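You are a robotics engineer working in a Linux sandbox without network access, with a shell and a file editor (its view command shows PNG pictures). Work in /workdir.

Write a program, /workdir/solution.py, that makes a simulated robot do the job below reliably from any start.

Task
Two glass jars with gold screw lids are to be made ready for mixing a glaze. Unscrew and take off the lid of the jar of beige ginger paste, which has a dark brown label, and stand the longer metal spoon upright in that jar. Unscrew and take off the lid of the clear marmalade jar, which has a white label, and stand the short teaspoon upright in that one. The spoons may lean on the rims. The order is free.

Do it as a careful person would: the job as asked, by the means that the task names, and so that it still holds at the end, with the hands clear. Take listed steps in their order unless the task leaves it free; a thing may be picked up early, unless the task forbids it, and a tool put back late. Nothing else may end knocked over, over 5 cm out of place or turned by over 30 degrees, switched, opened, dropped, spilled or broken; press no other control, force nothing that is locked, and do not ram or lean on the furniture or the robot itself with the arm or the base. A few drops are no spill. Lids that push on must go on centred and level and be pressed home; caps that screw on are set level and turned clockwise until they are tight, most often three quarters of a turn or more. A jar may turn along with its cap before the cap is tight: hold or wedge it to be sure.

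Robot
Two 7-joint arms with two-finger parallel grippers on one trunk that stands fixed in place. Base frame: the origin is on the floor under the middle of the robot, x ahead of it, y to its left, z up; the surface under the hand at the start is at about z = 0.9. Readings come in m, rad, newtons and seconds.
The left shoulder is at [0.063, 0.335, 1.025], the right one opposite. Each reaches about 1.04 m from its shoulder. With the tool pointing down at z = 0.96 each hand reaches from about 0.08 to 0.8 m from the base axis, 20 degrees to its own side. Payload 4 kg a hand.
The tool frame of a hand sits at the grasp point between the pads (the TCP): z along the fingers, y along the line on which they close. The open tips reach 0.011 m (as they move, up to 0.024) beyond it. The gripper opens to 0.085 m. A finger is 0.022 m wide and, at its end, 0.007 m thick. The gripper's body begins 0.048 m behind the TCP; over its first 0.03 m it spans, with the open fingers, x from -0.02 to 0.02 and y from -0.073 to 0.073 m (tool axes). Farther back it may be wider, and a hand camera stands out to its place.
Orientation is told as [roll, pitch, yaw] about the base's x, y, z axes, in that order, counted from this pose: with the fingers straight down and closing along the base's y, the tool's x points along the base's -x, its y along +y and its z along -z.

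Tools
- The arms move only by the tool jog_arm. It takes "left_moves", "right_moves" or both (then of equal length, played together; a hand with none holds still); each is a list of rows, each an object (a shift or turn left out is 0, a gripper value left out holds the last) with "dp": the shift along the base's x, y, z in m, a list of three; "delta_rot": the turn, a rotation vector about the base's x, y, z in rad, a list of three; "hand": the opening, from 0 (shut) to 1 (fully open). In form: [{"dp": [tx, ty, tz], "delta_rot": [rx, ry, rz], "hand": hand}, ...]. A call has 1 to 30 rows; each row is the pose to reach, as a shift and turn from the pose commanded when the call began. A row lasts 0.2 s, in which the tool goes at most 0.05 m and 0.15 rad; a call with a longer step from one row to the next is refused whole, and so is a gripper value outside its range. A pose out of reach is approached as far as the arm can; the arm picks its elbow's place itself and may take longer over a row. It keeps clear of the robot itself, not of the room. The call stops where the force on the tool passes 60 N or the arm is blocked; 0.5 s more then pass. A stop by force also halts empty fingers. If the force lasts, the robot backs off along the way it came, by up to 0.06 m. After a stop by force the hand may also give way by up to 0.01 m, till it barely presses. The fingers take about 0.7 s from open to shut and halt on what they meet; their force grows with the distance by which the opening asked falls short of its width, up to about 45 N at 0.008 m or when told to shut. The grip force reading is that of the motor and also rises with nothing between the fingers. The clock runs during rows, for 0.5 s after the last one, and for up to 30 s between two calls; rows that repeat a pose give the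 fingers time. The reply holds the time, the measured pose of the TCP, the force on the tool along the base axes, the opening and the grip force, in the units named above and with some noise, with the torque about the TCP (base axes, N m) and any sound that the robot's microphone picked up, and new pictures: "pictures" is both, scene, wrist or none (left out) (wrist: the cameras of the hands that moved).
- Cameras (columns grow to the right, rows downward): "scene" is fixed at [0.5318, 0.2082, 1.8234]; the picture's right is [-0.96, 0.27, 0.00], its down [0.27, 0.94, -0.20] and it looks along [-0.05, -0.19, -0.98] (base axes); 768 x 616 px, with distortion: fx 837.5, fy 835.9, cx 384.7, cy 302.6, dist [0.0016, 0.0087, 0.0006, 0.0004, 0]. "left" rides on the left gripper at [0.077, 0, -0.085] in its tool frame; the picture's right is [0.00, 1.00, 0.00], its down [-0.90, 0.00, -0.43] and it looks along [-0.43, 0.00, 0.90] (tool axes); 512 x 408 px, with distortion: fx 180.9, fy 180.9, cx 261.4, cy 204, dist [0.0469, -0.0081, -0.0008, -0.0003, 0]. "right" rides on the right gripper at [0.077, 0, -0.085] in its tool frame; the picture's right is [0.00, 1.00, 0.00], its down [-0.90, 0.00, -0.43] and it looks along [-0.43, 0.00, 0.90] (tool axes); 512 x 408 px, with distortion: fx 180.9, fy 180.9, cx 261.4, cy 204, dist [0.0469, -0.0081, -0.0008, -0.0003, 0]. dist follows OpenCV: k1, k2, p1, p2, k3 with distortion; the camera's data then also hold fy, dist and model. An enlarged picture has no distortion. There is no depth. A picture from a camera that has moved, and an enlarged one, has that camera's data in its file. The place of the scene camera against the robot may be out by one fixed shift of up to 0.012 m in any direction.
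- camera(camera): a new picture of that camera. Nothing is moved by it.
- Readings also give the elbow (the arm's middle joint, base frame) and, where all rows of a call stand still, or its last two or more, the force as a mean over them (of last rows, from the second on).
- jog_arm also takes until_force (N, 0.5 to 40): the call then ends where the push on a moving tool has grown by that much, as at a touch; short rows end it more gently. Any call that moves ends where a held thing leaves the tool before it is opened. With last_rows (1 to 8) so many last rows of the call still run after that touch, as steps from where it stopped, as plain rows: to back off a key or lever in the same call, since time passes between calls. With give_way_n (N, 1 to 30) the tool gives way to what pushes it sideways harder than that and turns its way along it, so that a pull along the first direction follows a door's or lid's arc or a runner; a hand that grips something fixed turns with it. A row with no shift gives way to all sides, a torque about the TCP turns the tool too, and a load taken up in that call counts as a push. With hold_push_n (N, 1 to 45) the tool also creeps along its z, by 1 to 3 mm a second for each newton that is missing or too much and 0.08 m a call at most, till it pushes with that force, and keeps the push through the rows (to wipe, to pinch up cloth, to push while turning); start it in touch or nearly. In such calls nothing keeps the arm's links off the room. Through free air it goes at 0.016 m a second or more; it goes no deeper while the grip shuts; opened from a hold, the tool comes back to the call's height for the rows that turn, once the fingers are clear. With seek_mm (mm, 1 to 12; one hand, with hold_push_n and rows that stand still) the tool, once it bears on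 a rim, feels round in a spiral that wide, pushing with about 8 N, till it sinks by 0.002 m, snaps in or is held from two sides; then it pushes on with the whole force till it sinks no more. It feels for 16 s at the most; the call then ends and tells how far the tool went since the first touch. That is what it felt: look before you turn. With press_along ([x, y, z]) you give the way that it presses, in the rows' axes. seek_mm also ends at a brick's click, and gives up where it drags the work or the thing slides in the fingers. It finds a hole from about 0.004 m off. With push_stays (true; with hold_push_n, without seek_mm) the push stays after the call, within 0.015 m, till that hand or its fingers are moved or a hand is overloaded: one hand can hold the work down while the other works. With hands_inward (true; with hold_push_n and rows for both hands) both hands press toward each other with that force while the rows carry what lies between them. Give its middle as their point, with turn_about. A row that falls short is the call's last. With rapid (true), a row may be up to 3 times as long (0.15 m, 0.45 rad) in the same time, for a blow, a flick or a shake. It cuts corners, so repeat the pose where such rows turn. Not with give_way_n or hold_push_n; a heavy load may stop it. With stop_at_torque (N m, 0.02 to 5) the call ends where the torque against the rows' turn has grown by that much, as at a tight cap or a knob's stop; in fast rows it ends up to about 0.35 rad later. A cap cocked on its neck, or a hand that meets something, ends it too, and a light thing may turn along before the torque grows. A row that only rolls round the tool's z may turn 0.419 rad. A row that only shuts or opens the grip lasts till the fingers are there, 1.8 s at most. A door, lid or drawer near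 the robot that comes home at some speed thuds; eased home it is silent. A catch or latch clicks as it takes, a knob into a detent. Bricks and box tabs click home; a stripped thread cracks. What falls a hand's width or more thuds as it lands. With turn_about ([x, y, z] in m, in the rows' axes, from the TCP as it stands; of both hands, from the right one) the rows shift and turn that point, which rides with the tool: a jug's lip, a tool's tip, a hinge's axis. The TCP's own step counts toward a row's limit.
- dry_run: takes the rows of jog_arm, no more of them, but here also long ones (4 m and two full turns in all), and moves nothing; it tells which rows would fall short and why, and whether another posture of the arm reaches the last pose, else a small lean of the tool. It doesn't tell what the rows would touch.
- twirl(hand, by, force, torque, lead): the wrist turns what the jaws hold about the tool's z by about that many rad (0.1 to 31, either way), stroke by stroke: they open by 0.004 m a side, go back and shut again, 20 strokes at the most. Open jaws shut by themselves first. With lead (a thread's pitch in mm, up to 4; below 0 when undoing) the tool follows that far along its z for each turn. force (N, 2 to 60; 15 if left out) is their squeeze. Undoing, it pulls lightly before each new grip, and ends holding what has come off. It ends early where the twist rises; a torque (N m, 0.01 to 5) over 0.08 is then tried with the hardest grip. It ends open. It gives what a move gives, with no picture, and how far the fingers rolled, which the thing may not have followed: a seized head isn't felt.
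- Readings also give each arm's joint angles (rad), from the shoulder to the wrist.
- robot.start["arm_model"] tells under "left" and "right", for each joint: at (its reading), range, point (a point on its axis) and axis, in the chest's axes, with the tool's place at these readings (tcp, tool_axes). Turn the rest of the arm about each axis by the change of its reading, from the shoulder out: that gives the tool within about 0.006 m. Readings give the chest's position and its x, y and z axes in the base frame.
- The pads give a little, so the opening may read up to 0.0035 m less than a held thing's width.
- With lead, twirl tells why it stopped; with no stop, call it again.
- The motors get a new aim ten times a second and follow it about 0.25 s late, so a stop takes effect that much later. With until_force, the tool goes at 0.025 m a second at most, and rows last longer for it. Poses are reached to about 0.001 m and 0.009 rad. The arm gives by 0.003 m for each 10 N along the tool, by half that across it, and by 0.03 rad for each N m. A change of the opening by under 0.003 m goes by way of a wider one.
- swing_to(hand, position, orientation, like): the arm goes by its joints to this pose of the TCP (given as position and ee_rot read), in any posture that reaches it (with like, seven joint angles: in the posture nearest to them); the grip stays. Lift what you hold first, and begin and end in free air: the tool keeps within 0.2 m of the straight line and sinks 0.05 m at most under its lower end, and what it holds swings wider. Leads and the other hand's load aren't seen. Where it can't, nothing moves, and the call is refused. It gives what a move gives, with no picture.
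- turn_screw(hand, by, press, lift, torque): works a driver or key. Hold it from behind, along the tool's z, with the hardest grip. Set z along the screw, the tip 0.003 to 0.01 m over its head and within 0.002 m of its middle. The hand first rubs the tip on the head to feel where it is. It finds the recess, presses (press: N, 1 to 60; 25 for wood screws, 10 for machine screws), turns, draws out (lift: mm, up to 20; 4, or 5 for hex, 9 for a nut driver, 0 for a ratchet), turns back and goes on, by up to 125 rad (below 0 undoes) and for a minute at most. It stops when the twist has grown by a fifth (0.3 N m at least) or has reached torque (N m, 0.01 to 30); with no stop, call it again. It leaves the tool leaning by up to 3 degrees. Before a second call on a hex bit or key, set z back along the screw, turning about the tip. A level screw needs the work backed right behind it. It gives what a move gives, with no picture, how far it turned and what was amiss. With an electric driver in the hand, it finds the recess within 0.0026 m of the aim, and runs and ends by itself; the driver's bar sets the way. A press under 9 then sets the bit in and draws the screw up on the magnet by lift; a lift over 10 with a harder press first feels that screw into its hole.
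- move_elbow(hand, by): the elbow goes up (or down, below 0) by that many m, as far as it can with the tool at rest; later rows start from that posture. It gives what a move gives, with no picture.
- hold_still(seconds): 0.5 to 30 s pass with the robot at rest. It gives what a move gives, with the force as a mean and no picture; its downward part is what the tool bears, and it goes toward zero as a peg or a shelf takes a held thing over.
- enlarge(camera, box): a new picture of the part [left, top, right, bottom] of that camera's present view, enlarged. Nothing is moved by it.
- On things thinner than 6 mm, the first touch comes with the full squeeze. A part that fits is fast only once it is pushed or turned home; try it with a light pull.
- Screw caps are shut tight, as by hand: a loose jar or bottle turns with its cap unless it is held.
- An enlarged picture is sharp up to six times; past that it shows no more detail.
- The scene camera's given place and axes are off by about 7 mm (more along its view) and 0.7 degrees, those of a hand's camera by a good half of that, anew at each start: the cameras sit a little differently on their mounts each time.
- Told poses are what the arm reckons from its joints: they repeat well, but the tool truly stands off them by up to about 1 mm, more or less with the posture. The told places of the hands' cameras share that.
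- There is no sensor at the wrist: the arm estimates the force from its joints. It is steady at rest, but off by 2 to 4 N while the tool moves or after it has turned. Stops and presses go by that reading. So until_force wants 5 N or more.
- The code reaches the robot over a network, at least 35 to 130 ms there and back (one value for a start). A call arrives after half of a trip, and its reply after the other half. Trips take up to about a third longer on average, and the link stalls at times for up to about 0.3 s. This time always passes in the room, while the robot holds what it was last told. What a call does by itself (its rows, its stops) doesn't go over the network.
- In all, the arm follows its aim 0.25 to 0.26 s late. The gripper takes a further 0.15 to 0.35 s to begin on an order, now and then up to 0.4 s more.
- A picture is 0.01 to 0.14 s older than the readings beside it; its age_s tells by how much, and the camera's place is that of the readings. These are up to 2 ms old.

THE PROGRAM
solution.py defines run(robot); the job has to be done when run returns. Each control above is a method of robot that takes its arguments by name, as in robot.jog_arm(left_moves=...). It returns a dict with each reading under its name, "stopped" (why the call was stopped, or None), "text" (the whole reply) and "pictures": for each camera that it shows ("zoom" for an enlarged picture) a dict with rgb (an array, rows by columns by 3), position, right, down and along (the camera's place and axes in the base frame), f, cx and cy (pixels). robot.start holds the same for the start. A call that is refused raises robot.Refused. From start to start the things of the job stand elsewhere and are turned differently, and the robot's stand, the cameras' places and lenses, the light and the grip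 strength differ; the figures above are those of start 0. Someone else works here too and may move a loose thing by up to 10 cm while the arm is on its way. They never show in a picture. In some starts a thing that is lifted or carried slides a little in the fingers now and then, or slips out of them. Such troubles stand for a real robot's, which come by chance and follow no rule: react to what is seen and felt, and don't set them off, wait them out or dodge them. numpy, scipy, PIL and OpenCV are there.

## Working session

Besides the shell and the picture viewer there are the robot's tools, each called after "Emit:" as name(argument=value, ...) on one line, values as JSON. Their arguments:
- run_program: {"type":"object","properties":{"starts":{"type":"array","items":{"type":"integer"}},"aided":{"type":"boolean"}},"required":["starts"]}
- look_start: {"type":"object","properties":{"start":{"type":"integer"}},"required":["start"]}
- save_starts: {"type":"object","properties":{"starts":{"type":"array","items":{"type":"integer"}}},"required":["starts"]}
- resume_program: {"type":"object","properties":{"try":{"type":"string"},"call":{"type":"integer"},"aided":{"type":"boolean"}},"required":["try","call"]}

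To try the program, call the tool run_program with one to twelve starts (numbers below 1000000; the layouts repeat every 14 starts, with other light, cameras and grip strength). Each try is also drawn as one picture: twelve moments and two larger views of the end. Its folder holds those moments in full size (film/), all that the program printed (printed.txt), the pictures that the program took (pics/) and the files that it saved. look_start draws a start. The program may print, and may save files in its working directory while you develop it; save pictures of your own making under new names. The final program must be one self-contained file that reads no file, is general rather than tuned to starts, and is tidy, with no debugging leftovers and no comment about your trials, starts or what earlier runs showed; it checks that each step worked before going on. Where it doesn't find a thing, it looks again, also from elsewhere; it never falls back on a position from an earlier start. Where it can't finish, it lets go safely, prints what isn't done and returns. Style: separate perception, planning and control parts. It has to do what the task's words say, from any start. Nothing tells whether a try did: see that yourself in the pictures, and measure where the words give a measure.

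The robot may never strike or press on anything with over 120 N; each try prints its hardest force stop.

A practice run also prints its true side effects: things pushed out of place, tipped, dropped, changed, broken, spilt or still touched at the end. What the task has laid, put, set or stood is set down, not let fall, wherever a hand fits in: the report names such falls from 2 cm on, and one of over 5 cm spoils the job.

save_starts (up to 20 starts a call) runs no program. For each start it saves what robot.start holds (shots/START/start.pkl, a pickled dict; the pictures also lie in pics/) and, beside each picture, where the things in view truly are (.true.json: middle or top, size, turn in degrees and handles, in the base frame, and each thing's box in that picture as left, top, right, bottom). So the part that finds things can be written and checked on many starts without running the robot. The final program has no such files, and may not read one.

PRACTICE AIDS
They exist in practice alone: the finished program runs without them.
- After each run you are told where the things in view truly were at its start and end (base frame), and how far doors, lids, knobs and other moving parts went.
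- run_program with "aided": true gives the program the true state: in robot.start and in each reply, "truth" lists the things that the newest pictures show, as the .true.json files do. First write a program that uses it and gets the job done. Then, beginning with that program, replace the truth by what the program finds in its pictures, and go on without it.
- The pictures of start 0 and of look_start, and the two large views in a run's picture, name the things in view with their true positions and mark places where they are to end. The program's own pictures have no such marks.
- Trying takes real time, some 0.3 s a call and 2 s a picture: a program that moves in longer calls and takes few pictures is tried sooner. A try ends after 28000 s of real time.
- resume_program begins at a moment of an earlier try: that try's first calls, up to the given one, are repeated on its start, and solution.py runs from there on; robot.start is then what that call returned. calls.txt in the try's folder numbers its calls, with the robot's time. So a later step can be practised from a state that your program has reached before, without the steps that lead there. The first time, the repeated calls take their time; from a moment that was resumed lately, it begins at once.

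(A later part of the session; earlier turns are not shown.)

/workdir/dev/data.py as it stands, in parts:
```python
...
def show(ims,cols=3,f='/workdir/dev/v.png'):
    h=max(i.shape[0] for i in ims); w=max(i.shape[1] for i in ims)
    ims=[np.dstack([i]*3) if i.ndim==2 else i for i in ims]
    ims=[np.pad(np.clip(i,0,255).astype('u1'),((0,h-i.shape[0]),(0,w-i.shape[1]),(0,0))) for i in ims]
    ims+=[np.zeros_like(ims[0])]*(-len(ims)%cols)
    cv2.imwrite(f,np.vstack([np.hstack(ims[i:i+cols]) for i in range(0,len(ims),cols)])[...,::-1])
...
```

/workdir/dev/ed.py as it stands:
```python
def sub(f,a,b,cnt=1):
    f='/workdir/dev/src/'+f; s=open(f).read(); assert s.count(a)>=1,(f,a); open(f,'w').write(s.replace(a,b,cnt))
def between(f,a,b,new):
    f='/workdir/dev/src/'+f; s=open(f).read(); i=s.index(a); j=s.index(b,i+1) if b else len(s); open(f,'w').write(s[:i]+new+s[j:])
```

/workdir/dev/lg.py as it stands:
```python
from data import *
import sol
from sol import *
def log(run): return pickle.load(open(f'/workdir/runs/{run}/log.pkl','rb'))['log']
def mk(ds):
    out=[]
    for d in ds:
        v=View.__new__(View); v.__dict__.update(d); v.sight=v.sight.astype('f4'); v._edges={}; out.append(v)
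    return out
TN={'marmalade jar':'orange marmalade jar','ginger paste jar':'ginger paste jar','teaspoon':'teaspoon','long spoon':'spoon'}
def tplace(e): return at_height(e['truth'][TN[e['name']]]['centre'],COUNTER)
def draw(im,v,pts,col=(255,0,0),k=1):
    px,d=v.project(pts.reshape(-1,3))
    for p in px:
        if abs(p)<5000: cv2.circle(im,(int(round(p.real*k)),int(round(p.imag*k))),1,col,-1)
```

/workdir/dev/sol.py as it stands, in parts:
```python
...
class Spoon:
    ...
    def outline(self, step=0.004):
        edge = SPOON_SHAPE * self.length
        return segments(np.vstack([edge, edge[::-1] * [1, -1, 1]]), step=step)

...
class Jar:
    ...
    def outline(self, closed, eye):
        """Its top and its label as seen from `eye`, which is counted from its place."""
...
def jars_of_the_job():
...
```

```bash
cd /workdir; cut -c1-150 runs/015_start0/log.txt; echo; cut -c1-150 runs/015_start1/log.txt
```

```text
16s #3 > survey 
76s #65 find marm closed 26 1.62 err [-1.5  0.3]
76s #65 find ging closed 26 1.54 err [-1.6 -0.6]
108s #68 spoon long lying 1  score 0.75 turn 1.2 err [-1.  1. -0.] -> [ 2.  3. -0.]
115s #71 spoon teas lying 1  score 0.72 turn 2.2 err [ 1. -0. -0.] -> [ 2.  2. -0.]
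120s #73 > open 
120s #73 > begin left [0.418 0.033 0.993] dir 60 tilt 68 cost 1.7
131s #77 jar marm closed 1 score 0.79 shift [ 1.3 -0.1] err [-0.3  0.3]
133s #79 jar marm closed 1 score 0.78 shift [-0.1 -0.2] err [-0.3  0.1]
135s #81 jar marm closed 1 score 0.84 shift [-0.4 -0.4] err [-0.7 -0.3]
139s #83 shut left 0.0699 F [0.3 0.3 0.2]
139s #83 > begin right [ 0.359 -0.051  1.077] dir -150 tilt 15 cost 2.0
144s #87 jar marm closed 1 score 1.13 shift [1.1 0.3] err [ 0.9 -0.3]
149s #89 shut right 0.0603 F [-0.3  0.5  0.6]
161s #99 shut right 0.0612 F [-2.1  0.   1.1]
173s #109 shut right 0.0609 F [-1.  -0.6  0.6]
185s #119 shut right 0.0603 F [-1.  -0.9  3. ]
196s #129 shut right 0.0612 F [-1.5 -0.6  0.4]
215s #138 > put_down 
215s #138 > begin right [0.44  0.13  0.972] dir -105 tilt 15 cost 1.4
230s #146 SETBACK there is no room to stand the teaspoon in the marmalade jar
230s #146 > pick 
234s #147 > begin left [0.439 0.044 1.016] dir -180 tilt 0 cost 0.5
238s #150 spoon teas lying 1  score 0.82 turn 0.3 err [ 2.  2. -0.] -> [ 2.  1. -0.]
241s #152 spoon teas lying 1  score 0.09 turn 0.7 err [ 51. -34.  -0.] -> [ 62. -29.  -0.]
241s #152 SETBACK the teaspoon is not to be seen where it lay
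241s #152 > clear_hands 
247s #154 > survey 
307s #217 find marm open 26 1.39 err [-2.1  0.2]
307s #217 find ging closed 26 1.54 err [-2.1 -1.1]
339s #220 spoon long lying 1  score 0.72 turn 1.1 err [ 1.  1. -0.] -> [ 3.  3. -0.]
346s #223 spoon teas lying 1  score 0.60 turn 0.4 err [ 4.  1. -0.] -> [ 2.  2. -0.]
353s #228 spoon teas lying 1  score 0.42 turn 16.5 err [296. 175.  -0.] -> [350.  81.  -0.]
356s #231 spoon teas lying 1  score 0.13 turn 13.5 err [365. 108.  -0.] -> [388.  24.  -0.]
359s #232 > pick 
365s #233 > begin left [0.462 0.012 1.015] dir 176 tilt 15 cost 1.1
370s #237 spoon teas lying 1  score 0.69 turn 0.1 err [ 2.  2. -0.] -> [ 1.  1. -0.]
372s #239 spoon teas lying 1  score 0.63 turn 0.6 err [ 1.  1. -0.] -> [ 1.  1. -0.]
374s #241 spoon teas lying 1  score 0.69 turn 0.4 err [ 1.  1. -0.] -> [ 2.  1. -0.]
377s #243 shut left 0.0063 F [ 0.1 -1.4 -0.6]
378s #244 > hand_over 
378s #244 > begin left [0.48  0.024 1.02 ] dir 90 tilt 55 cost 1.6
389s #248 > begin right [ 0.435 -0.041  1.121] dir -154 tilt 40 cost 0.9
397s #253 spoon teas held 2 unmoved 0.50 score 0.54 turn 0.1 err [ 2.  1. -1.] -> [ 2.  1. -2.]
399s #256 spoon teas held 2 unmoved 0.49 score 0.54 turn 0.3 err [ 2.  1. -1.] -> [ 2.  1. -2.]
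403s #258 shut right 0.0039 F [-0.8  2.5  2.9]
412s #262 > lower_into 
412s #262 > begin right [ 0.369 -0.048  1.164] dir 180 tilt 35 cost 0.7
419s #266 > begin left [0.419 0.125 1.029] dir 75 tilt 65 cost 1.5
428s #270 jar marm open 1 score 0.94 shift [1.3 0.6] err [-0.8  0.8]
428s #271 spoon teas held 1 unmoved 0.66 score 0.75 turn 0.5 err [1. 1. 2.] -> [ 4. -1.  2.]
429s #273 jar marm open 1 score 0.94 shift [-0.7  0.2] err [-1.5  0.9]
429s #274 spoon teas held 1 unmoved 0.79 score 0.79 turn 0.0 err [ 4. -1.  3.] -> [ 4. -1.  3.]
435s #277 jar marm open 1 score 0.90 shift [0.9 1.6] err [-0.6  2.5]
446s #281 > begin left [0.419 0.125 1.029] dir 75 tilt 65 cost 1.5
460s #295 handle True 36061 ([0.377, -0.058, 0.973], 83, [0.902, 1.044])
460s #295 > open 
460s #295 > begin left [0.607 0.026 0.98 ] dir 75 tilt 76 cost 1.3
477s #299 jar ging closed 1 score 0.80 shift [1.9 1.9] err [-0.2  0.8]
479s #301 jar ging closed 1 score 0.80 shift [-0.1 -0.5] err [-0.3  0.3]
481s #303 jar ging closed 1 score 0.77 shift [ 0.2 -0.4] err [-0.1 -0.1]
485s #305 shut left 0.0741 F [0.1 0.3 0.6]
487s #306 > begin right [ 0.554 -0.076  1.094] dir -150 tilt 30 cost 2.5
490s #309 jar ging closed 1 score 0.87 shift [-0.4  0.4] err [-0.4  0.3]
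495s #311 shut right 0.0687 F [ 0.3  1.1 -1. ]
508s #321 shut right 0.0687 F [0.2 0.4 2.1]
526s #330 > put_down 
526s #330 > begin right [0.6  0.15 0.97] dir -105 tilt 30 cost 1.5
544s #338 SETBACK there is no room to stand the long spoon in the ginger paste jar
544s #338 SETBACK there is no room to stand the long spoon in the ginger paste jar
544s #338 SETBACK there is no room to stand the long spoon in the ginger paste jar
544s #338 SETBACK there is no room to stand the long spoon in the ginger paste jar
544s #338 > pick 
548s #339 > begin left [0.497 0.264 1.016] dir -180 tilt 0 cost 0.1
551s #342 spoon long lying 1  score 0.62 turn 0.3 err [ 3.  3. -0.] -> [ 1.  0. -0.]
553s #344 spoon long lying 1  score 0.64 turn 0.1 err [ 1.  0. -0.] -> [ 1.  0. -0.]
555s #346 spoon long lying 1  score 0.70 turn 0.0 err [ 1.  0. -0.] -> [ 1. -0. -0.]
558s #348 shut left 0.0072 F [ 0.7  0.1 -0.2]
559s #349 > hand_over 
559s #349 > begin left [0.496 0.276 1.018] dir 120 tilt 40 cost 1.8
570s #353 > begin right [0.504 0.144 1.086] dir -117 tilt 66 cost 0.9
579s #359 spoon long held 2 unmoved 0.42 score 0.44 turn 2.0 err [ 0. -0.  1.] -> [ 2. -0. -3.]
581s #362 spoon long held 2 unmoved 0.36 score 0.43 turn 1.6 err [ 0. -0.  1.] -> [-1. -0. -4.]
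585s #364 shut right 0.0036 F [-0.3 -0.8  1.8]
594s #367 > lower_into 
594s #367 > begin right [ 0.585 -0.067  1.233] dir -150 tilt 50 cost 0.5
606s #373 > begin left [0.541 0.11  1.051] dir 105 tilt 65 cost 1.5
614s #377 jar ging open 1 score 0.96 shift [-1.3 -0.3] err [-0.8 -0.1]
614s #378 spoon long held 1 unmoved 0.72 score 0.72 turn 0.2 err [ 0. -0.  2.] -> [ 1. -1.  2.]
615s #380 jar ging open 1 score 0.94 shift [ 0.1 -0.1] err [-0.7 -0.2]
615s #381 spoon long held 1 unmoved 0.69 score 0.69 turn 0.3 err [ 0. -0.  2.] -> [ 1. -0.  2.]
623s #384 jar ging open 1 score 0.64 shift [ 0. -0.] err [-0.6 -0.2]
633s #388 > begin left [0.541 0.11  1.051] dir 105 tilt 65 cost 1.5
646s #402 handle True 61348 ([0.584, -0.077, 0.998], 81, [0.901, 1.094])
646s #402 > clear_hands 
646s #402 end; real 1124

17s #4 > survey 
79s #66 find marm closed 26 1.58 err [2.4 0.1]
79s #66 find ging closed 26 1.22 err [2.8 1.1]
113s #69 spoon long lying 1  score 0.72 turn 1.6 err [ 6. -1. -0.] -> [ 4. -1. -0.]
120s #72 spoon teas lying 1  score 0.73 turn 0.4 err [-2. -1. -0.] -> [-1.  1. -0.]
125s #74 > open 
125s #74 > begin left [0.447 0.001 0.977] dir 75 tilt 68 cost 1.6
136s #78 jar marm closed 1 score 0.77 shift [-0.3  0.1] err [2.  0.2]
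138s #80 jar marm closed 1 score 0.78 shift [-0.3 -0.4] err [ 1.7 -0.2]
140s #82 jar marm closed 1 score 0.75 shift [ 0.2 -0.1] err [ 1.9 -0.3]
144s #84 shut left 0.0695 F [-2.   1.2  2.4]
144s #84 > begin right [ 0.409 -0.091  1.077] dir -150 tilt 15 cost 1.5
148s #87 jar marm closed 1 score 1.03 shift [4.7 3. ] err [5.3 3.8]
154s #89 shut right 0.0604 F [-1.6 -1.6  1.1]
169s #99 shut right 0.0604 F [-5.4  1.6  1.2]
181s #106 SETBACK the right hand fell short: out of reach
181s #106 > clear_hands 
202s #112 > survey 
263s #174 find marm closed 26 1.59 err [2.4 0. ]
263s #174 find ging closed 26 1.18 err [3.2 0.9]
296s #177 spoon long lying 1  score 0.71 turn 2.5 err [ 6. -1. -0.] -> [ 2. -1. -0.]
302s #180 spoon teas lying 1  score 0.73 turn 0.5 err [-2. -1. -0.] -> [-1.  1. -0.]
307s #182 > open 
307s #182 > begin left [0.455 0.002 0.977] dir 75 tilt 68 cost 1.6
318s #186 jar marm closed 1 score 0.73 shift [-1.3 -3.3] err [ 1.  -3.3]
320s #188 jar marm closed 1 score 0.72 shift [0.7 0.4] err [ 1.7 -2.8]
322s #190 jar marm closed 1 score 0.79 shift [-0.4  0.9] err [ 1.3 -1.9]
326s #192 shut left 0.0699 F [ 0.3 -0.3  0.3]
326s #192 > begin right [ 0.417 -0.09   1.077] dir -150 tilt 15 cost 1.5
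329s #195 jar marm closed 1 score 1.06 shift [3.6 3.1] err [4.3 2.1]
335s #197 shut right 0.0612 F [-0.1  1.5  1.9]
351s #207 shut right 0.06 F [-2.4  3.4  4.1]
366s #216 SETBACK the right hand fell short: out of reach
366s #216 > clear_hands 
384s #222 > survey 
446s #284 find marm closed 26 1.60 err [ 2.3 -0.2]
446s #284 find ging closed 26 1.25 err [2.9 0.4]
479s #287 spoon long lying 1  score 0.70 turn 2.4 err [ 4.  1. -0.] -> [ 2. -1. -0.]
486s #290 spoon teas lying 1  score 0.73 turn 0.4 err [-2. -1. -0.] -> [-1.  1. -0.]
491s #292 > open 
491s #292 > begin left [0.456 0.001 0.977] dir 75 tilt 68 cost 1.9
503s #296 jar marm closed 1 score 0.73 shift [-2.9 -6.4] err [-0.6 -6.7]
505s #298 jar marm closed 1 score 0.76 shift [0.4 1.4] err [-0.2 -5.3]
507s #300 jar marm closed 1 score 0.74 shift [-1.6  1.9] err [-1.8 -3.4]
511s #302 shut left 0.0695 F [ 0.6 -0.5 -0.4]
511s #302 > begin right [ 0.418 -0.091  1.077] dir -150 tilt 15 cost 1.5
515s #305 jar marm closed 1 score 1.07 shift [4.4 5.6] err [3.8 2.1]
520s #307 shut right 0.0604 F [0.3 1.  1.4]
541s #316 > put_down 
541s #316 > begin right [0.48  0.25  0.972] dir -105 tilt 15 cost 2.0
562s #327 > pick 
566s #328 > begin left [0.573 0.021 1.016] dir -180 tilt 0 cost 0.7
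571s #332 spoon teas lying 1  score 0.70 turn 0.4 err [-1.  1. -0.] -> [-0. -0. -0.]
573s #334 spoon teas lying 1  score 0.75 turn 0.3 err [-0. -0. -0.] -> [-0. -0. -0.]
575s #336 spoon teas lying 1  score 0.15 turn 7.2 err [ 70. -24.  -0.] -> [ 84. -21.  -0.]
575s #336 SETBACK the teaspoon is not to be seen where it lay
575s #336 > clear_hands 
583s #339 > survey 
647s #402 find marm open 26 1.20 err [2.8 1.4]
647s #402 find ging closed 26 1.26 err [2.8 0.5]
680s #405 spoon long lying 1  score 0.69 turn 2.3 err [ 6.  1. -0.] -> [ 3. -1. -0.]
687s #408 spoon teas lying 1  score 0.72 turn 0.2 err [ 1. -1. -0.] -> [-1. -0. -0.]
691s #410 > open 
691s #410 SETBACK there is no room to open the ginger paste jar
691s #410 SETBACK there is no room to open the ginger paste jar
691s #410 > carry 
691s #410 > begin right [ 0.724 -0.132  1.058] dir -128 tilt 32 cost 1.8
703s #414 jar ging closed 1 score 0.63 shift [-2.2 -1.8] err [ 0.6 -1.4]
705s #416 jar ging closed 1 score 0.56 shift [1.5 0.5] err [ 2.1 -0.9]
709s #418 shut right 0.0739 F [-0.6 -1.2  0.1]
725s #424 jar ging closed 1 score 0.61 shift [2.2 0.8] err [2.3 0.7]
730s #426 > begin left [0.565 0.035 0.98 ] dir 75 tilt 76 cost 1.4
740s #430 jar ging closed 1 score 0.72 shift [-1.1 -1.1] err [ 1.2 -0.4]
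742s #432 jar ging closed 1 score 0.73 shift [0.3 0.2] err [ 1.5 -0.2]
744s #434 jar ging closed 1 score 0.77 shift [ 1.  -0.3] err [ 2.5 -0.4]
748s #436 shut left 0.0745 F [ 0.1 -1.8  1.2]
748s #436 > begin right [ 0.527 -0.058  1.1  ] dir -150 tilt 15 cost 1.8
752s #440 jar ging closed 1 score 1.02 shift [0.  0.4] err [0.6 0.9]
758s #442 shut right 0.0692 F [ 1.  -1.   3.5]
779s #451 > put_down 
779s #451 > begin right [0.5   0.05  0.969] dir 165 tilt 15 cost 2.0
804s #460 > carry 
804s #460 > begin right [ 0.527 -0.071  1.064] dir -128 tilt 22 cost 2.3
809s #464 jar ging open 1 score 0.94 shift [ 0.6 -0.7] err [1.1 0.3]
811s #466 jar ging open 1 score 1.06 shift [0.1 0.2] err [1.2 0.4]
816s #468 shut right 0.0745 F [-1.1 -3.4  1.4]
832s #474 jar ging open 1 score 0.94 shift [ 1.  -0.6] err [ 0.8 -0.9]
836s #476 SETBACK there is no room to stand the long spoon in the ginger paste jar
836s #476 SETBACK there is no room to stand the long spoon in the ginger paste jar
836s #476 SETBACK there is no room to stand the long spoon in the ginger paste jar
836s #476 SETBACK there is no room to stand the long spoon in the ginger paste jar
836s #476 SETBACK there is no room to stand the long spoon in the ginger paste jar
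836s #476 SETBACK there is no room to stand the long spoon in the ginger paste jar
836s #476 SETBACK there is no room to stand the long spoon in the ginger paste jar
836s #476 SETBACK there is no room to stand the long spoon in the ginger paste jar
836s #476 SETBACK there is no room to stand the long spoon in the ginger paste jar
836s #476 SETBACK there is no room to stand the long spoon in the ginger paste jar
836s #476 SETBACK there is no room to stand the long spoon in the ginger paste jar
836s #476 SETBACK there is no room to stand the long spoon in the ginger paste jar
836s #476 SETBACK there is no room to stand the long spoon in the ginger paste jar
836s #476 SETBACK there is no room to stand the long spoon in the ginger paste jar
836s #476 SETBACK there is no room to stand the long spoon in the ginger paste jar
836s #476 SETBACK there is no room to stand the long spoon in the ginger paste jar
836s #476 SETBACK there is no room to stand the long spoon in the ginger paste jar
836s #476 SETBACK there is no room to stand the long spoon in the ginger paste jar
836s #476 SETBACK there is no room to stand the long spoon in the ginger paste jar
836s #476 SETBACK there is no room to stand the long spoon in the ginger paste jar
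836s #476 SETBACK there is no room to stand the long spoon in the ginger paste jar
836s #476 > pick 
840s #477 > begin right [0.521 0.152 1.015] dir 178 tilt 15 cost 1.7
846s #481 spoon long lying 1  score 0.74 turn 0.4 err [ 3. -1. -0.] -> [ 1.  1. -0.]
850s #483 spoon long lying 1  score 0.74 turn 0.0 err [ 1.  1. -0.] -> [ 1.  0. -0.]
852s #485 spoon long lying 1  score 0.73 turn 0.1 err [ 1.  0. -0.] -> [ 1.  0. -0.]
855s #487 shut right 0.0076 F [-1.  -1.4 -0.3]
856s #488 > hand_over 
856s #488 > begin right [0.597 0.145 1.022] dir -120 tilt 25 cost 2.0
865s #491 > begin left [0.598 0.287 1.017] dir 125 tilt 86 cost 1.3
872s #496 spoon long held 2 unmoved 0.57 score 0.57 turn 0.1 err [1. 0. 0.] -> [ 1.  0. -1.]
875s #499 spoon long held 2 unmoved 0.54 score 0.56 turn 1.0 err [1. 0. 0.] -> [11.  0. -3.]
879s #501 shut left 0.0032 F [ 0.3  0.6 -1.1]
889s #505 > lower_into 
889s #505 > begin left [ 0.725 -0.089  1.231] dir 165 tilt 65 cost 1.2
904s #511 > begin right [ 0.686 -0.262  1.096] dir -105 tilt 50 cost 2.6
912s #515 jar ging open 1 score 0.95 shift [0.3 0.1] err [ 1.1 -0.8]
912s #516 spoon long held 1 unmoved 0.43 score 0.43 turn 1.1 err [ 0. -0. -0.] -> [ 2. -1. -0.]
913s #518 jar ging open 1 score 0.94 shift [0.  0.1] err [ 1.1 -0.7]
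913s #519 spoon long held 1 unmoved 0.43 score 0.43 turn 1.0 err [ 0. -0. -0.] -> [ 2. -1. -0.]
922s #522 jar ging open 1 score 0.70 shift [-0.8 -1. ] err [ 0.3 -1.8]
934s #526 > begin right [ 0.686 -0.262  1.096] dir -105 tilt 50 cost 2.6
947s #539 handle True 33346 ([0.719, -0.085, 0.997], 83, [0.901, 1.094])
947s #539 > clear_hands 
947s #539 end; real 1521
```

View /workdir/runs/015_start0/film.png

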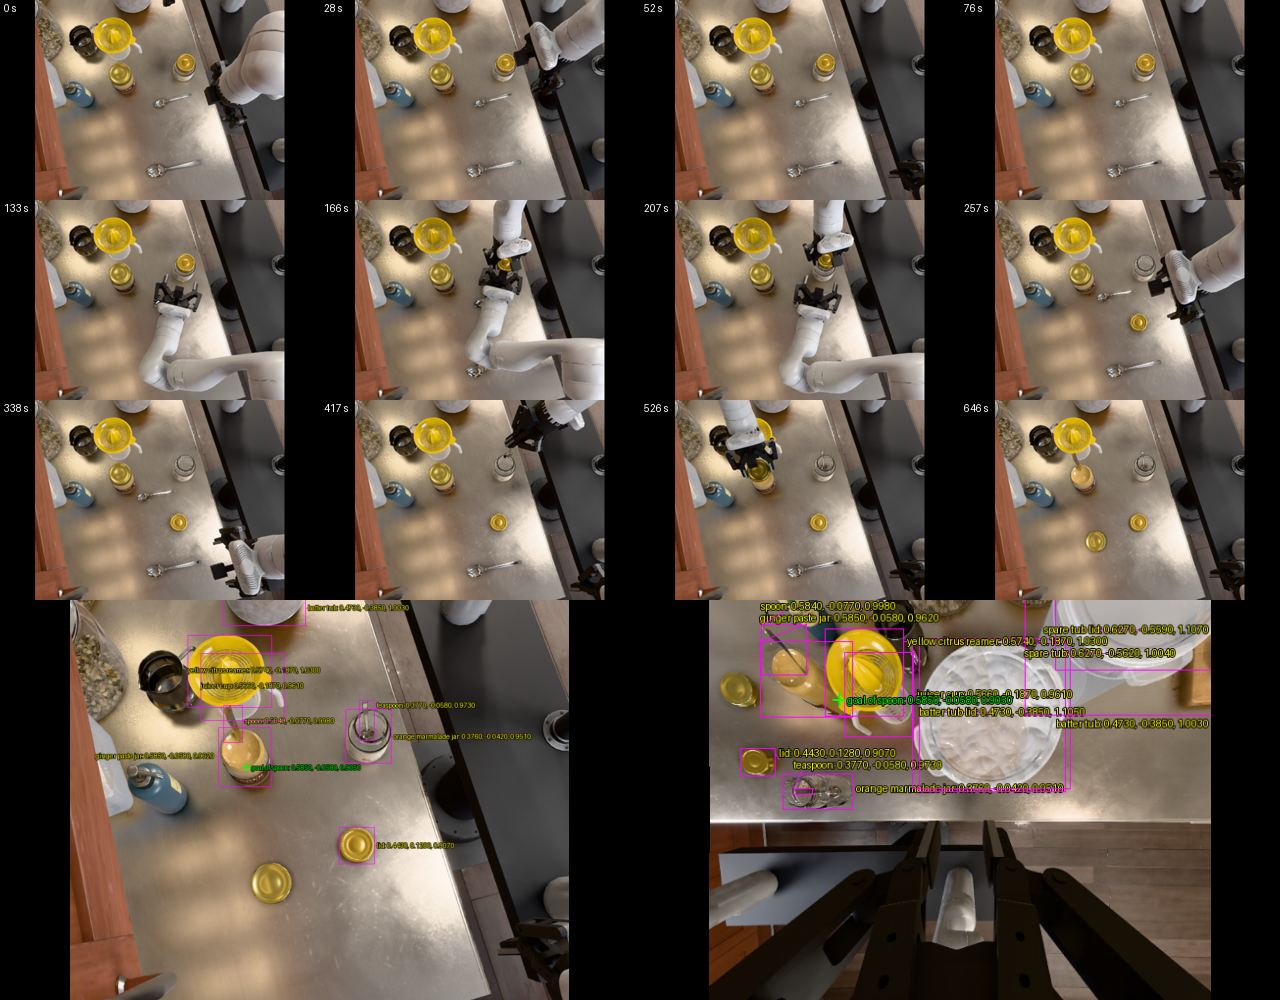

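```bash
cd /workdir/dev && cat > t1.py <<'EOF'
from lg import *
ims=[]; J={j.name:j for j in jars_of_the_job()}
for run,ts in (('015_start1',(148,329,503,705,752)),('015_start0',(144,))):
  L=log(run)
  for e in L:
    if e['kind']=='jar' and any(abs(e['time']-t)<1 for t in ts):
        v=mk(e['views'])[0]; im=v.rgb.copy(); j=J[e['name']]; p=tplace(e)
        print(v.origin-p)
        draw(im,v,j.outline(e['closed'],v.origin-p)[:,0]+p,(255,0,0)); draw(im,v,j.outline(e['closed'],v.origin-p)[:,0]+e['result'],(0,255,0)); ims.append(im)
show(ims,3)
EOF
python3 t1.py; sed -n 96,108p ../runs/015_start1/calls.txt | tr '\n' ';'
```

```text
[0.036 0.022 0.283]
[0.035 0.022 0.283]
[0.039 0.126 0.177]
[0.004 0.004 0.246]
[0.035 0.022 0.306]
[0.028 0.014 0.275]
96 164.1 s jog_arm;97 165.7 s jog_arm;98 167.3 s jog_arm;99 169.4 s jog_arm;100 171.0 s jog_arm;101 172.6 s jog_arm;102 174.3 s jog_arm;103 175.3 s jog_arm;104 176.1 s jog_arm;105 179.0 s jog_arm;106 180.7 s jog_arm;107 182.8 s jog_arm;108 186.0 s jog_arm;
```

View /workdir/dev/v.png

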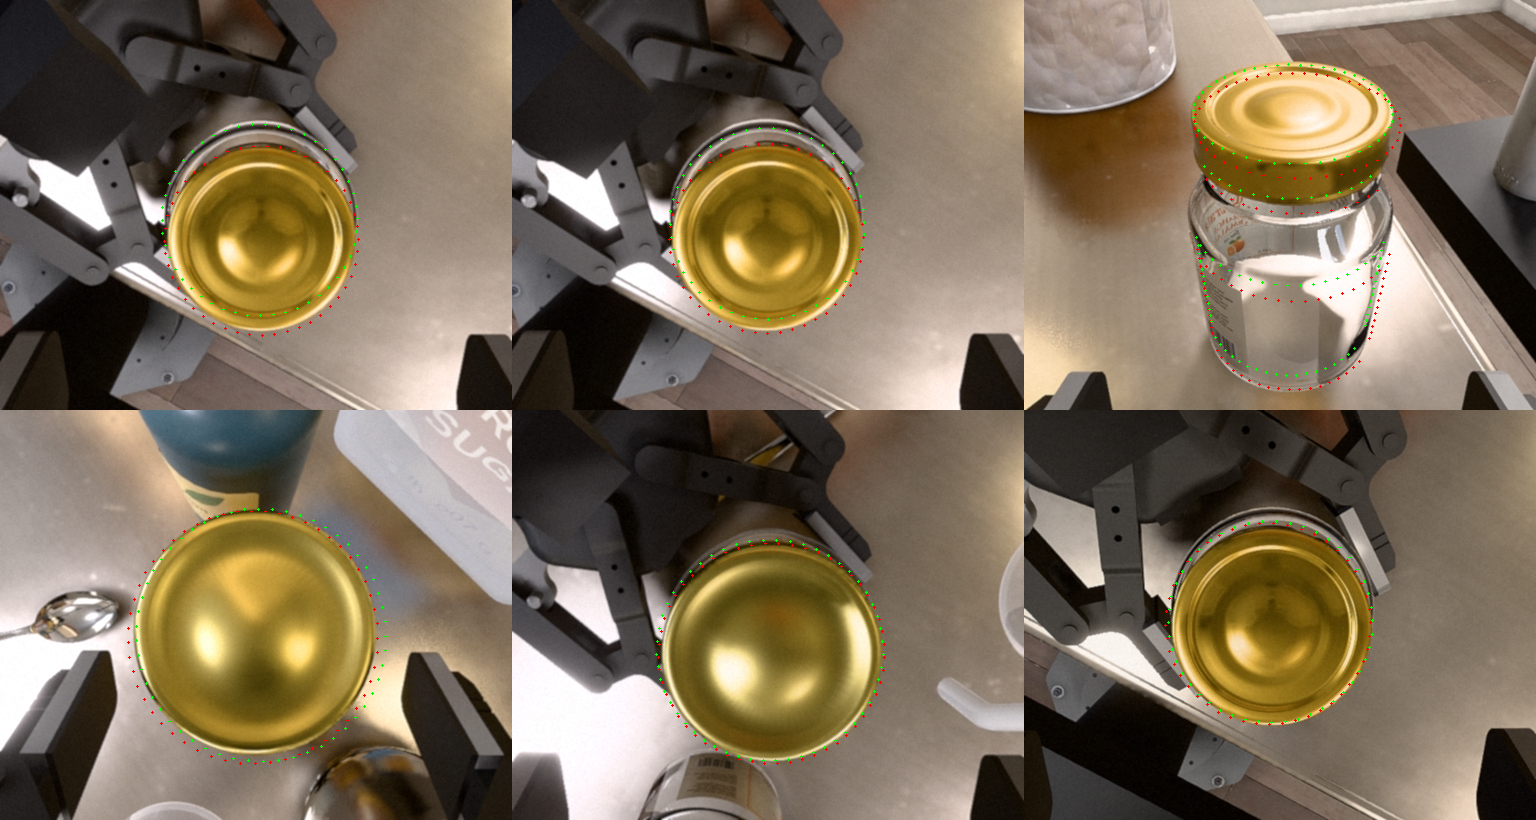

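```bash
cd /workdir && ls dev dev/src dev/exp runs && wc -l dev/src/*.py
```

```text
dev:
__pycache__
build.sh
build_raw.sh
cloud.log
cloud1.pkl
cloud10.pkl
cloud11.pkl
cloud12.pkl
cloud13.pkl
cloud14.pkl
cloud16.pkl
cloud17.pkl
cloud18.pkl
cloud5.pkl
cloud6.pkl
cloud7.pkl
cloud8.pkl
cloud9.pkl
data.py
ed.py
exp
found1.pkl
found10.pkl
found11.pkl
found12.pkl
found13.pkl
found14.pkl
found16.pkl
found17.pkl
found18.pkl
found5.pkl
found6.pkl
found7.pkl
found8.pkl
found9.pkl
lg.py
lib0.py
m0.png
m1.png
m2.png
m3.png
mont.py
mount.pkl
mount_ba.pkl
p1.log
p2.log
pts.pkl
sol.py
src
stereo0.py
t1.py
t_ba.py
t_cloud.py
t_find.py
t_mount.py
t_over.py
t_plan.py
t_scan.py
t_scene.py
v.png
w.png

dev/exp:
collect.py
debug.py
handover.py
r12.py
slip.py

dev/src:
00_head.py
05_things.py
10_perception.py
11_stereo.py
12_search.py
14_scene.py
20_arm.py
22_planner.py
24_plans.py
30_hand.py
32_body.py
40_looking.py
42_job.py

runs:
002_start0
003_start0
004_start0
005_start1
006_start0
007_start0
007_start1
007_start11
007_start2
007_start4
007_start5
007_start6
007_start9
008_start1
008_start10
009_start11
009_start12
009_start13
009_start14
009_start16
009_start17
009_start18
009_start5
009_start6
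009_start7
009_start8
009_start9
010_start0
010_start6
011_start0
012_start0
013_start0
014_start0
015_start0
015_start1
  127 dev/src/00_head.py
  101 dev/src/05_things.py
  167 dev/src/10_perception.py
   68 dev/src/11_stereo.py
  145 dev/src/12_search.py
   96 dev/src/14_scene.py
   85 dev/src/20_arm.py
  141 dev/src/22_planner.py
  233 dev/src/24_plans.py
  150 dev/src/30_hand.py
   77 dev/src/32_body.py
  139 dev/src/40_looking.py
  214 dev/src/42_job.py
 1743 total
```

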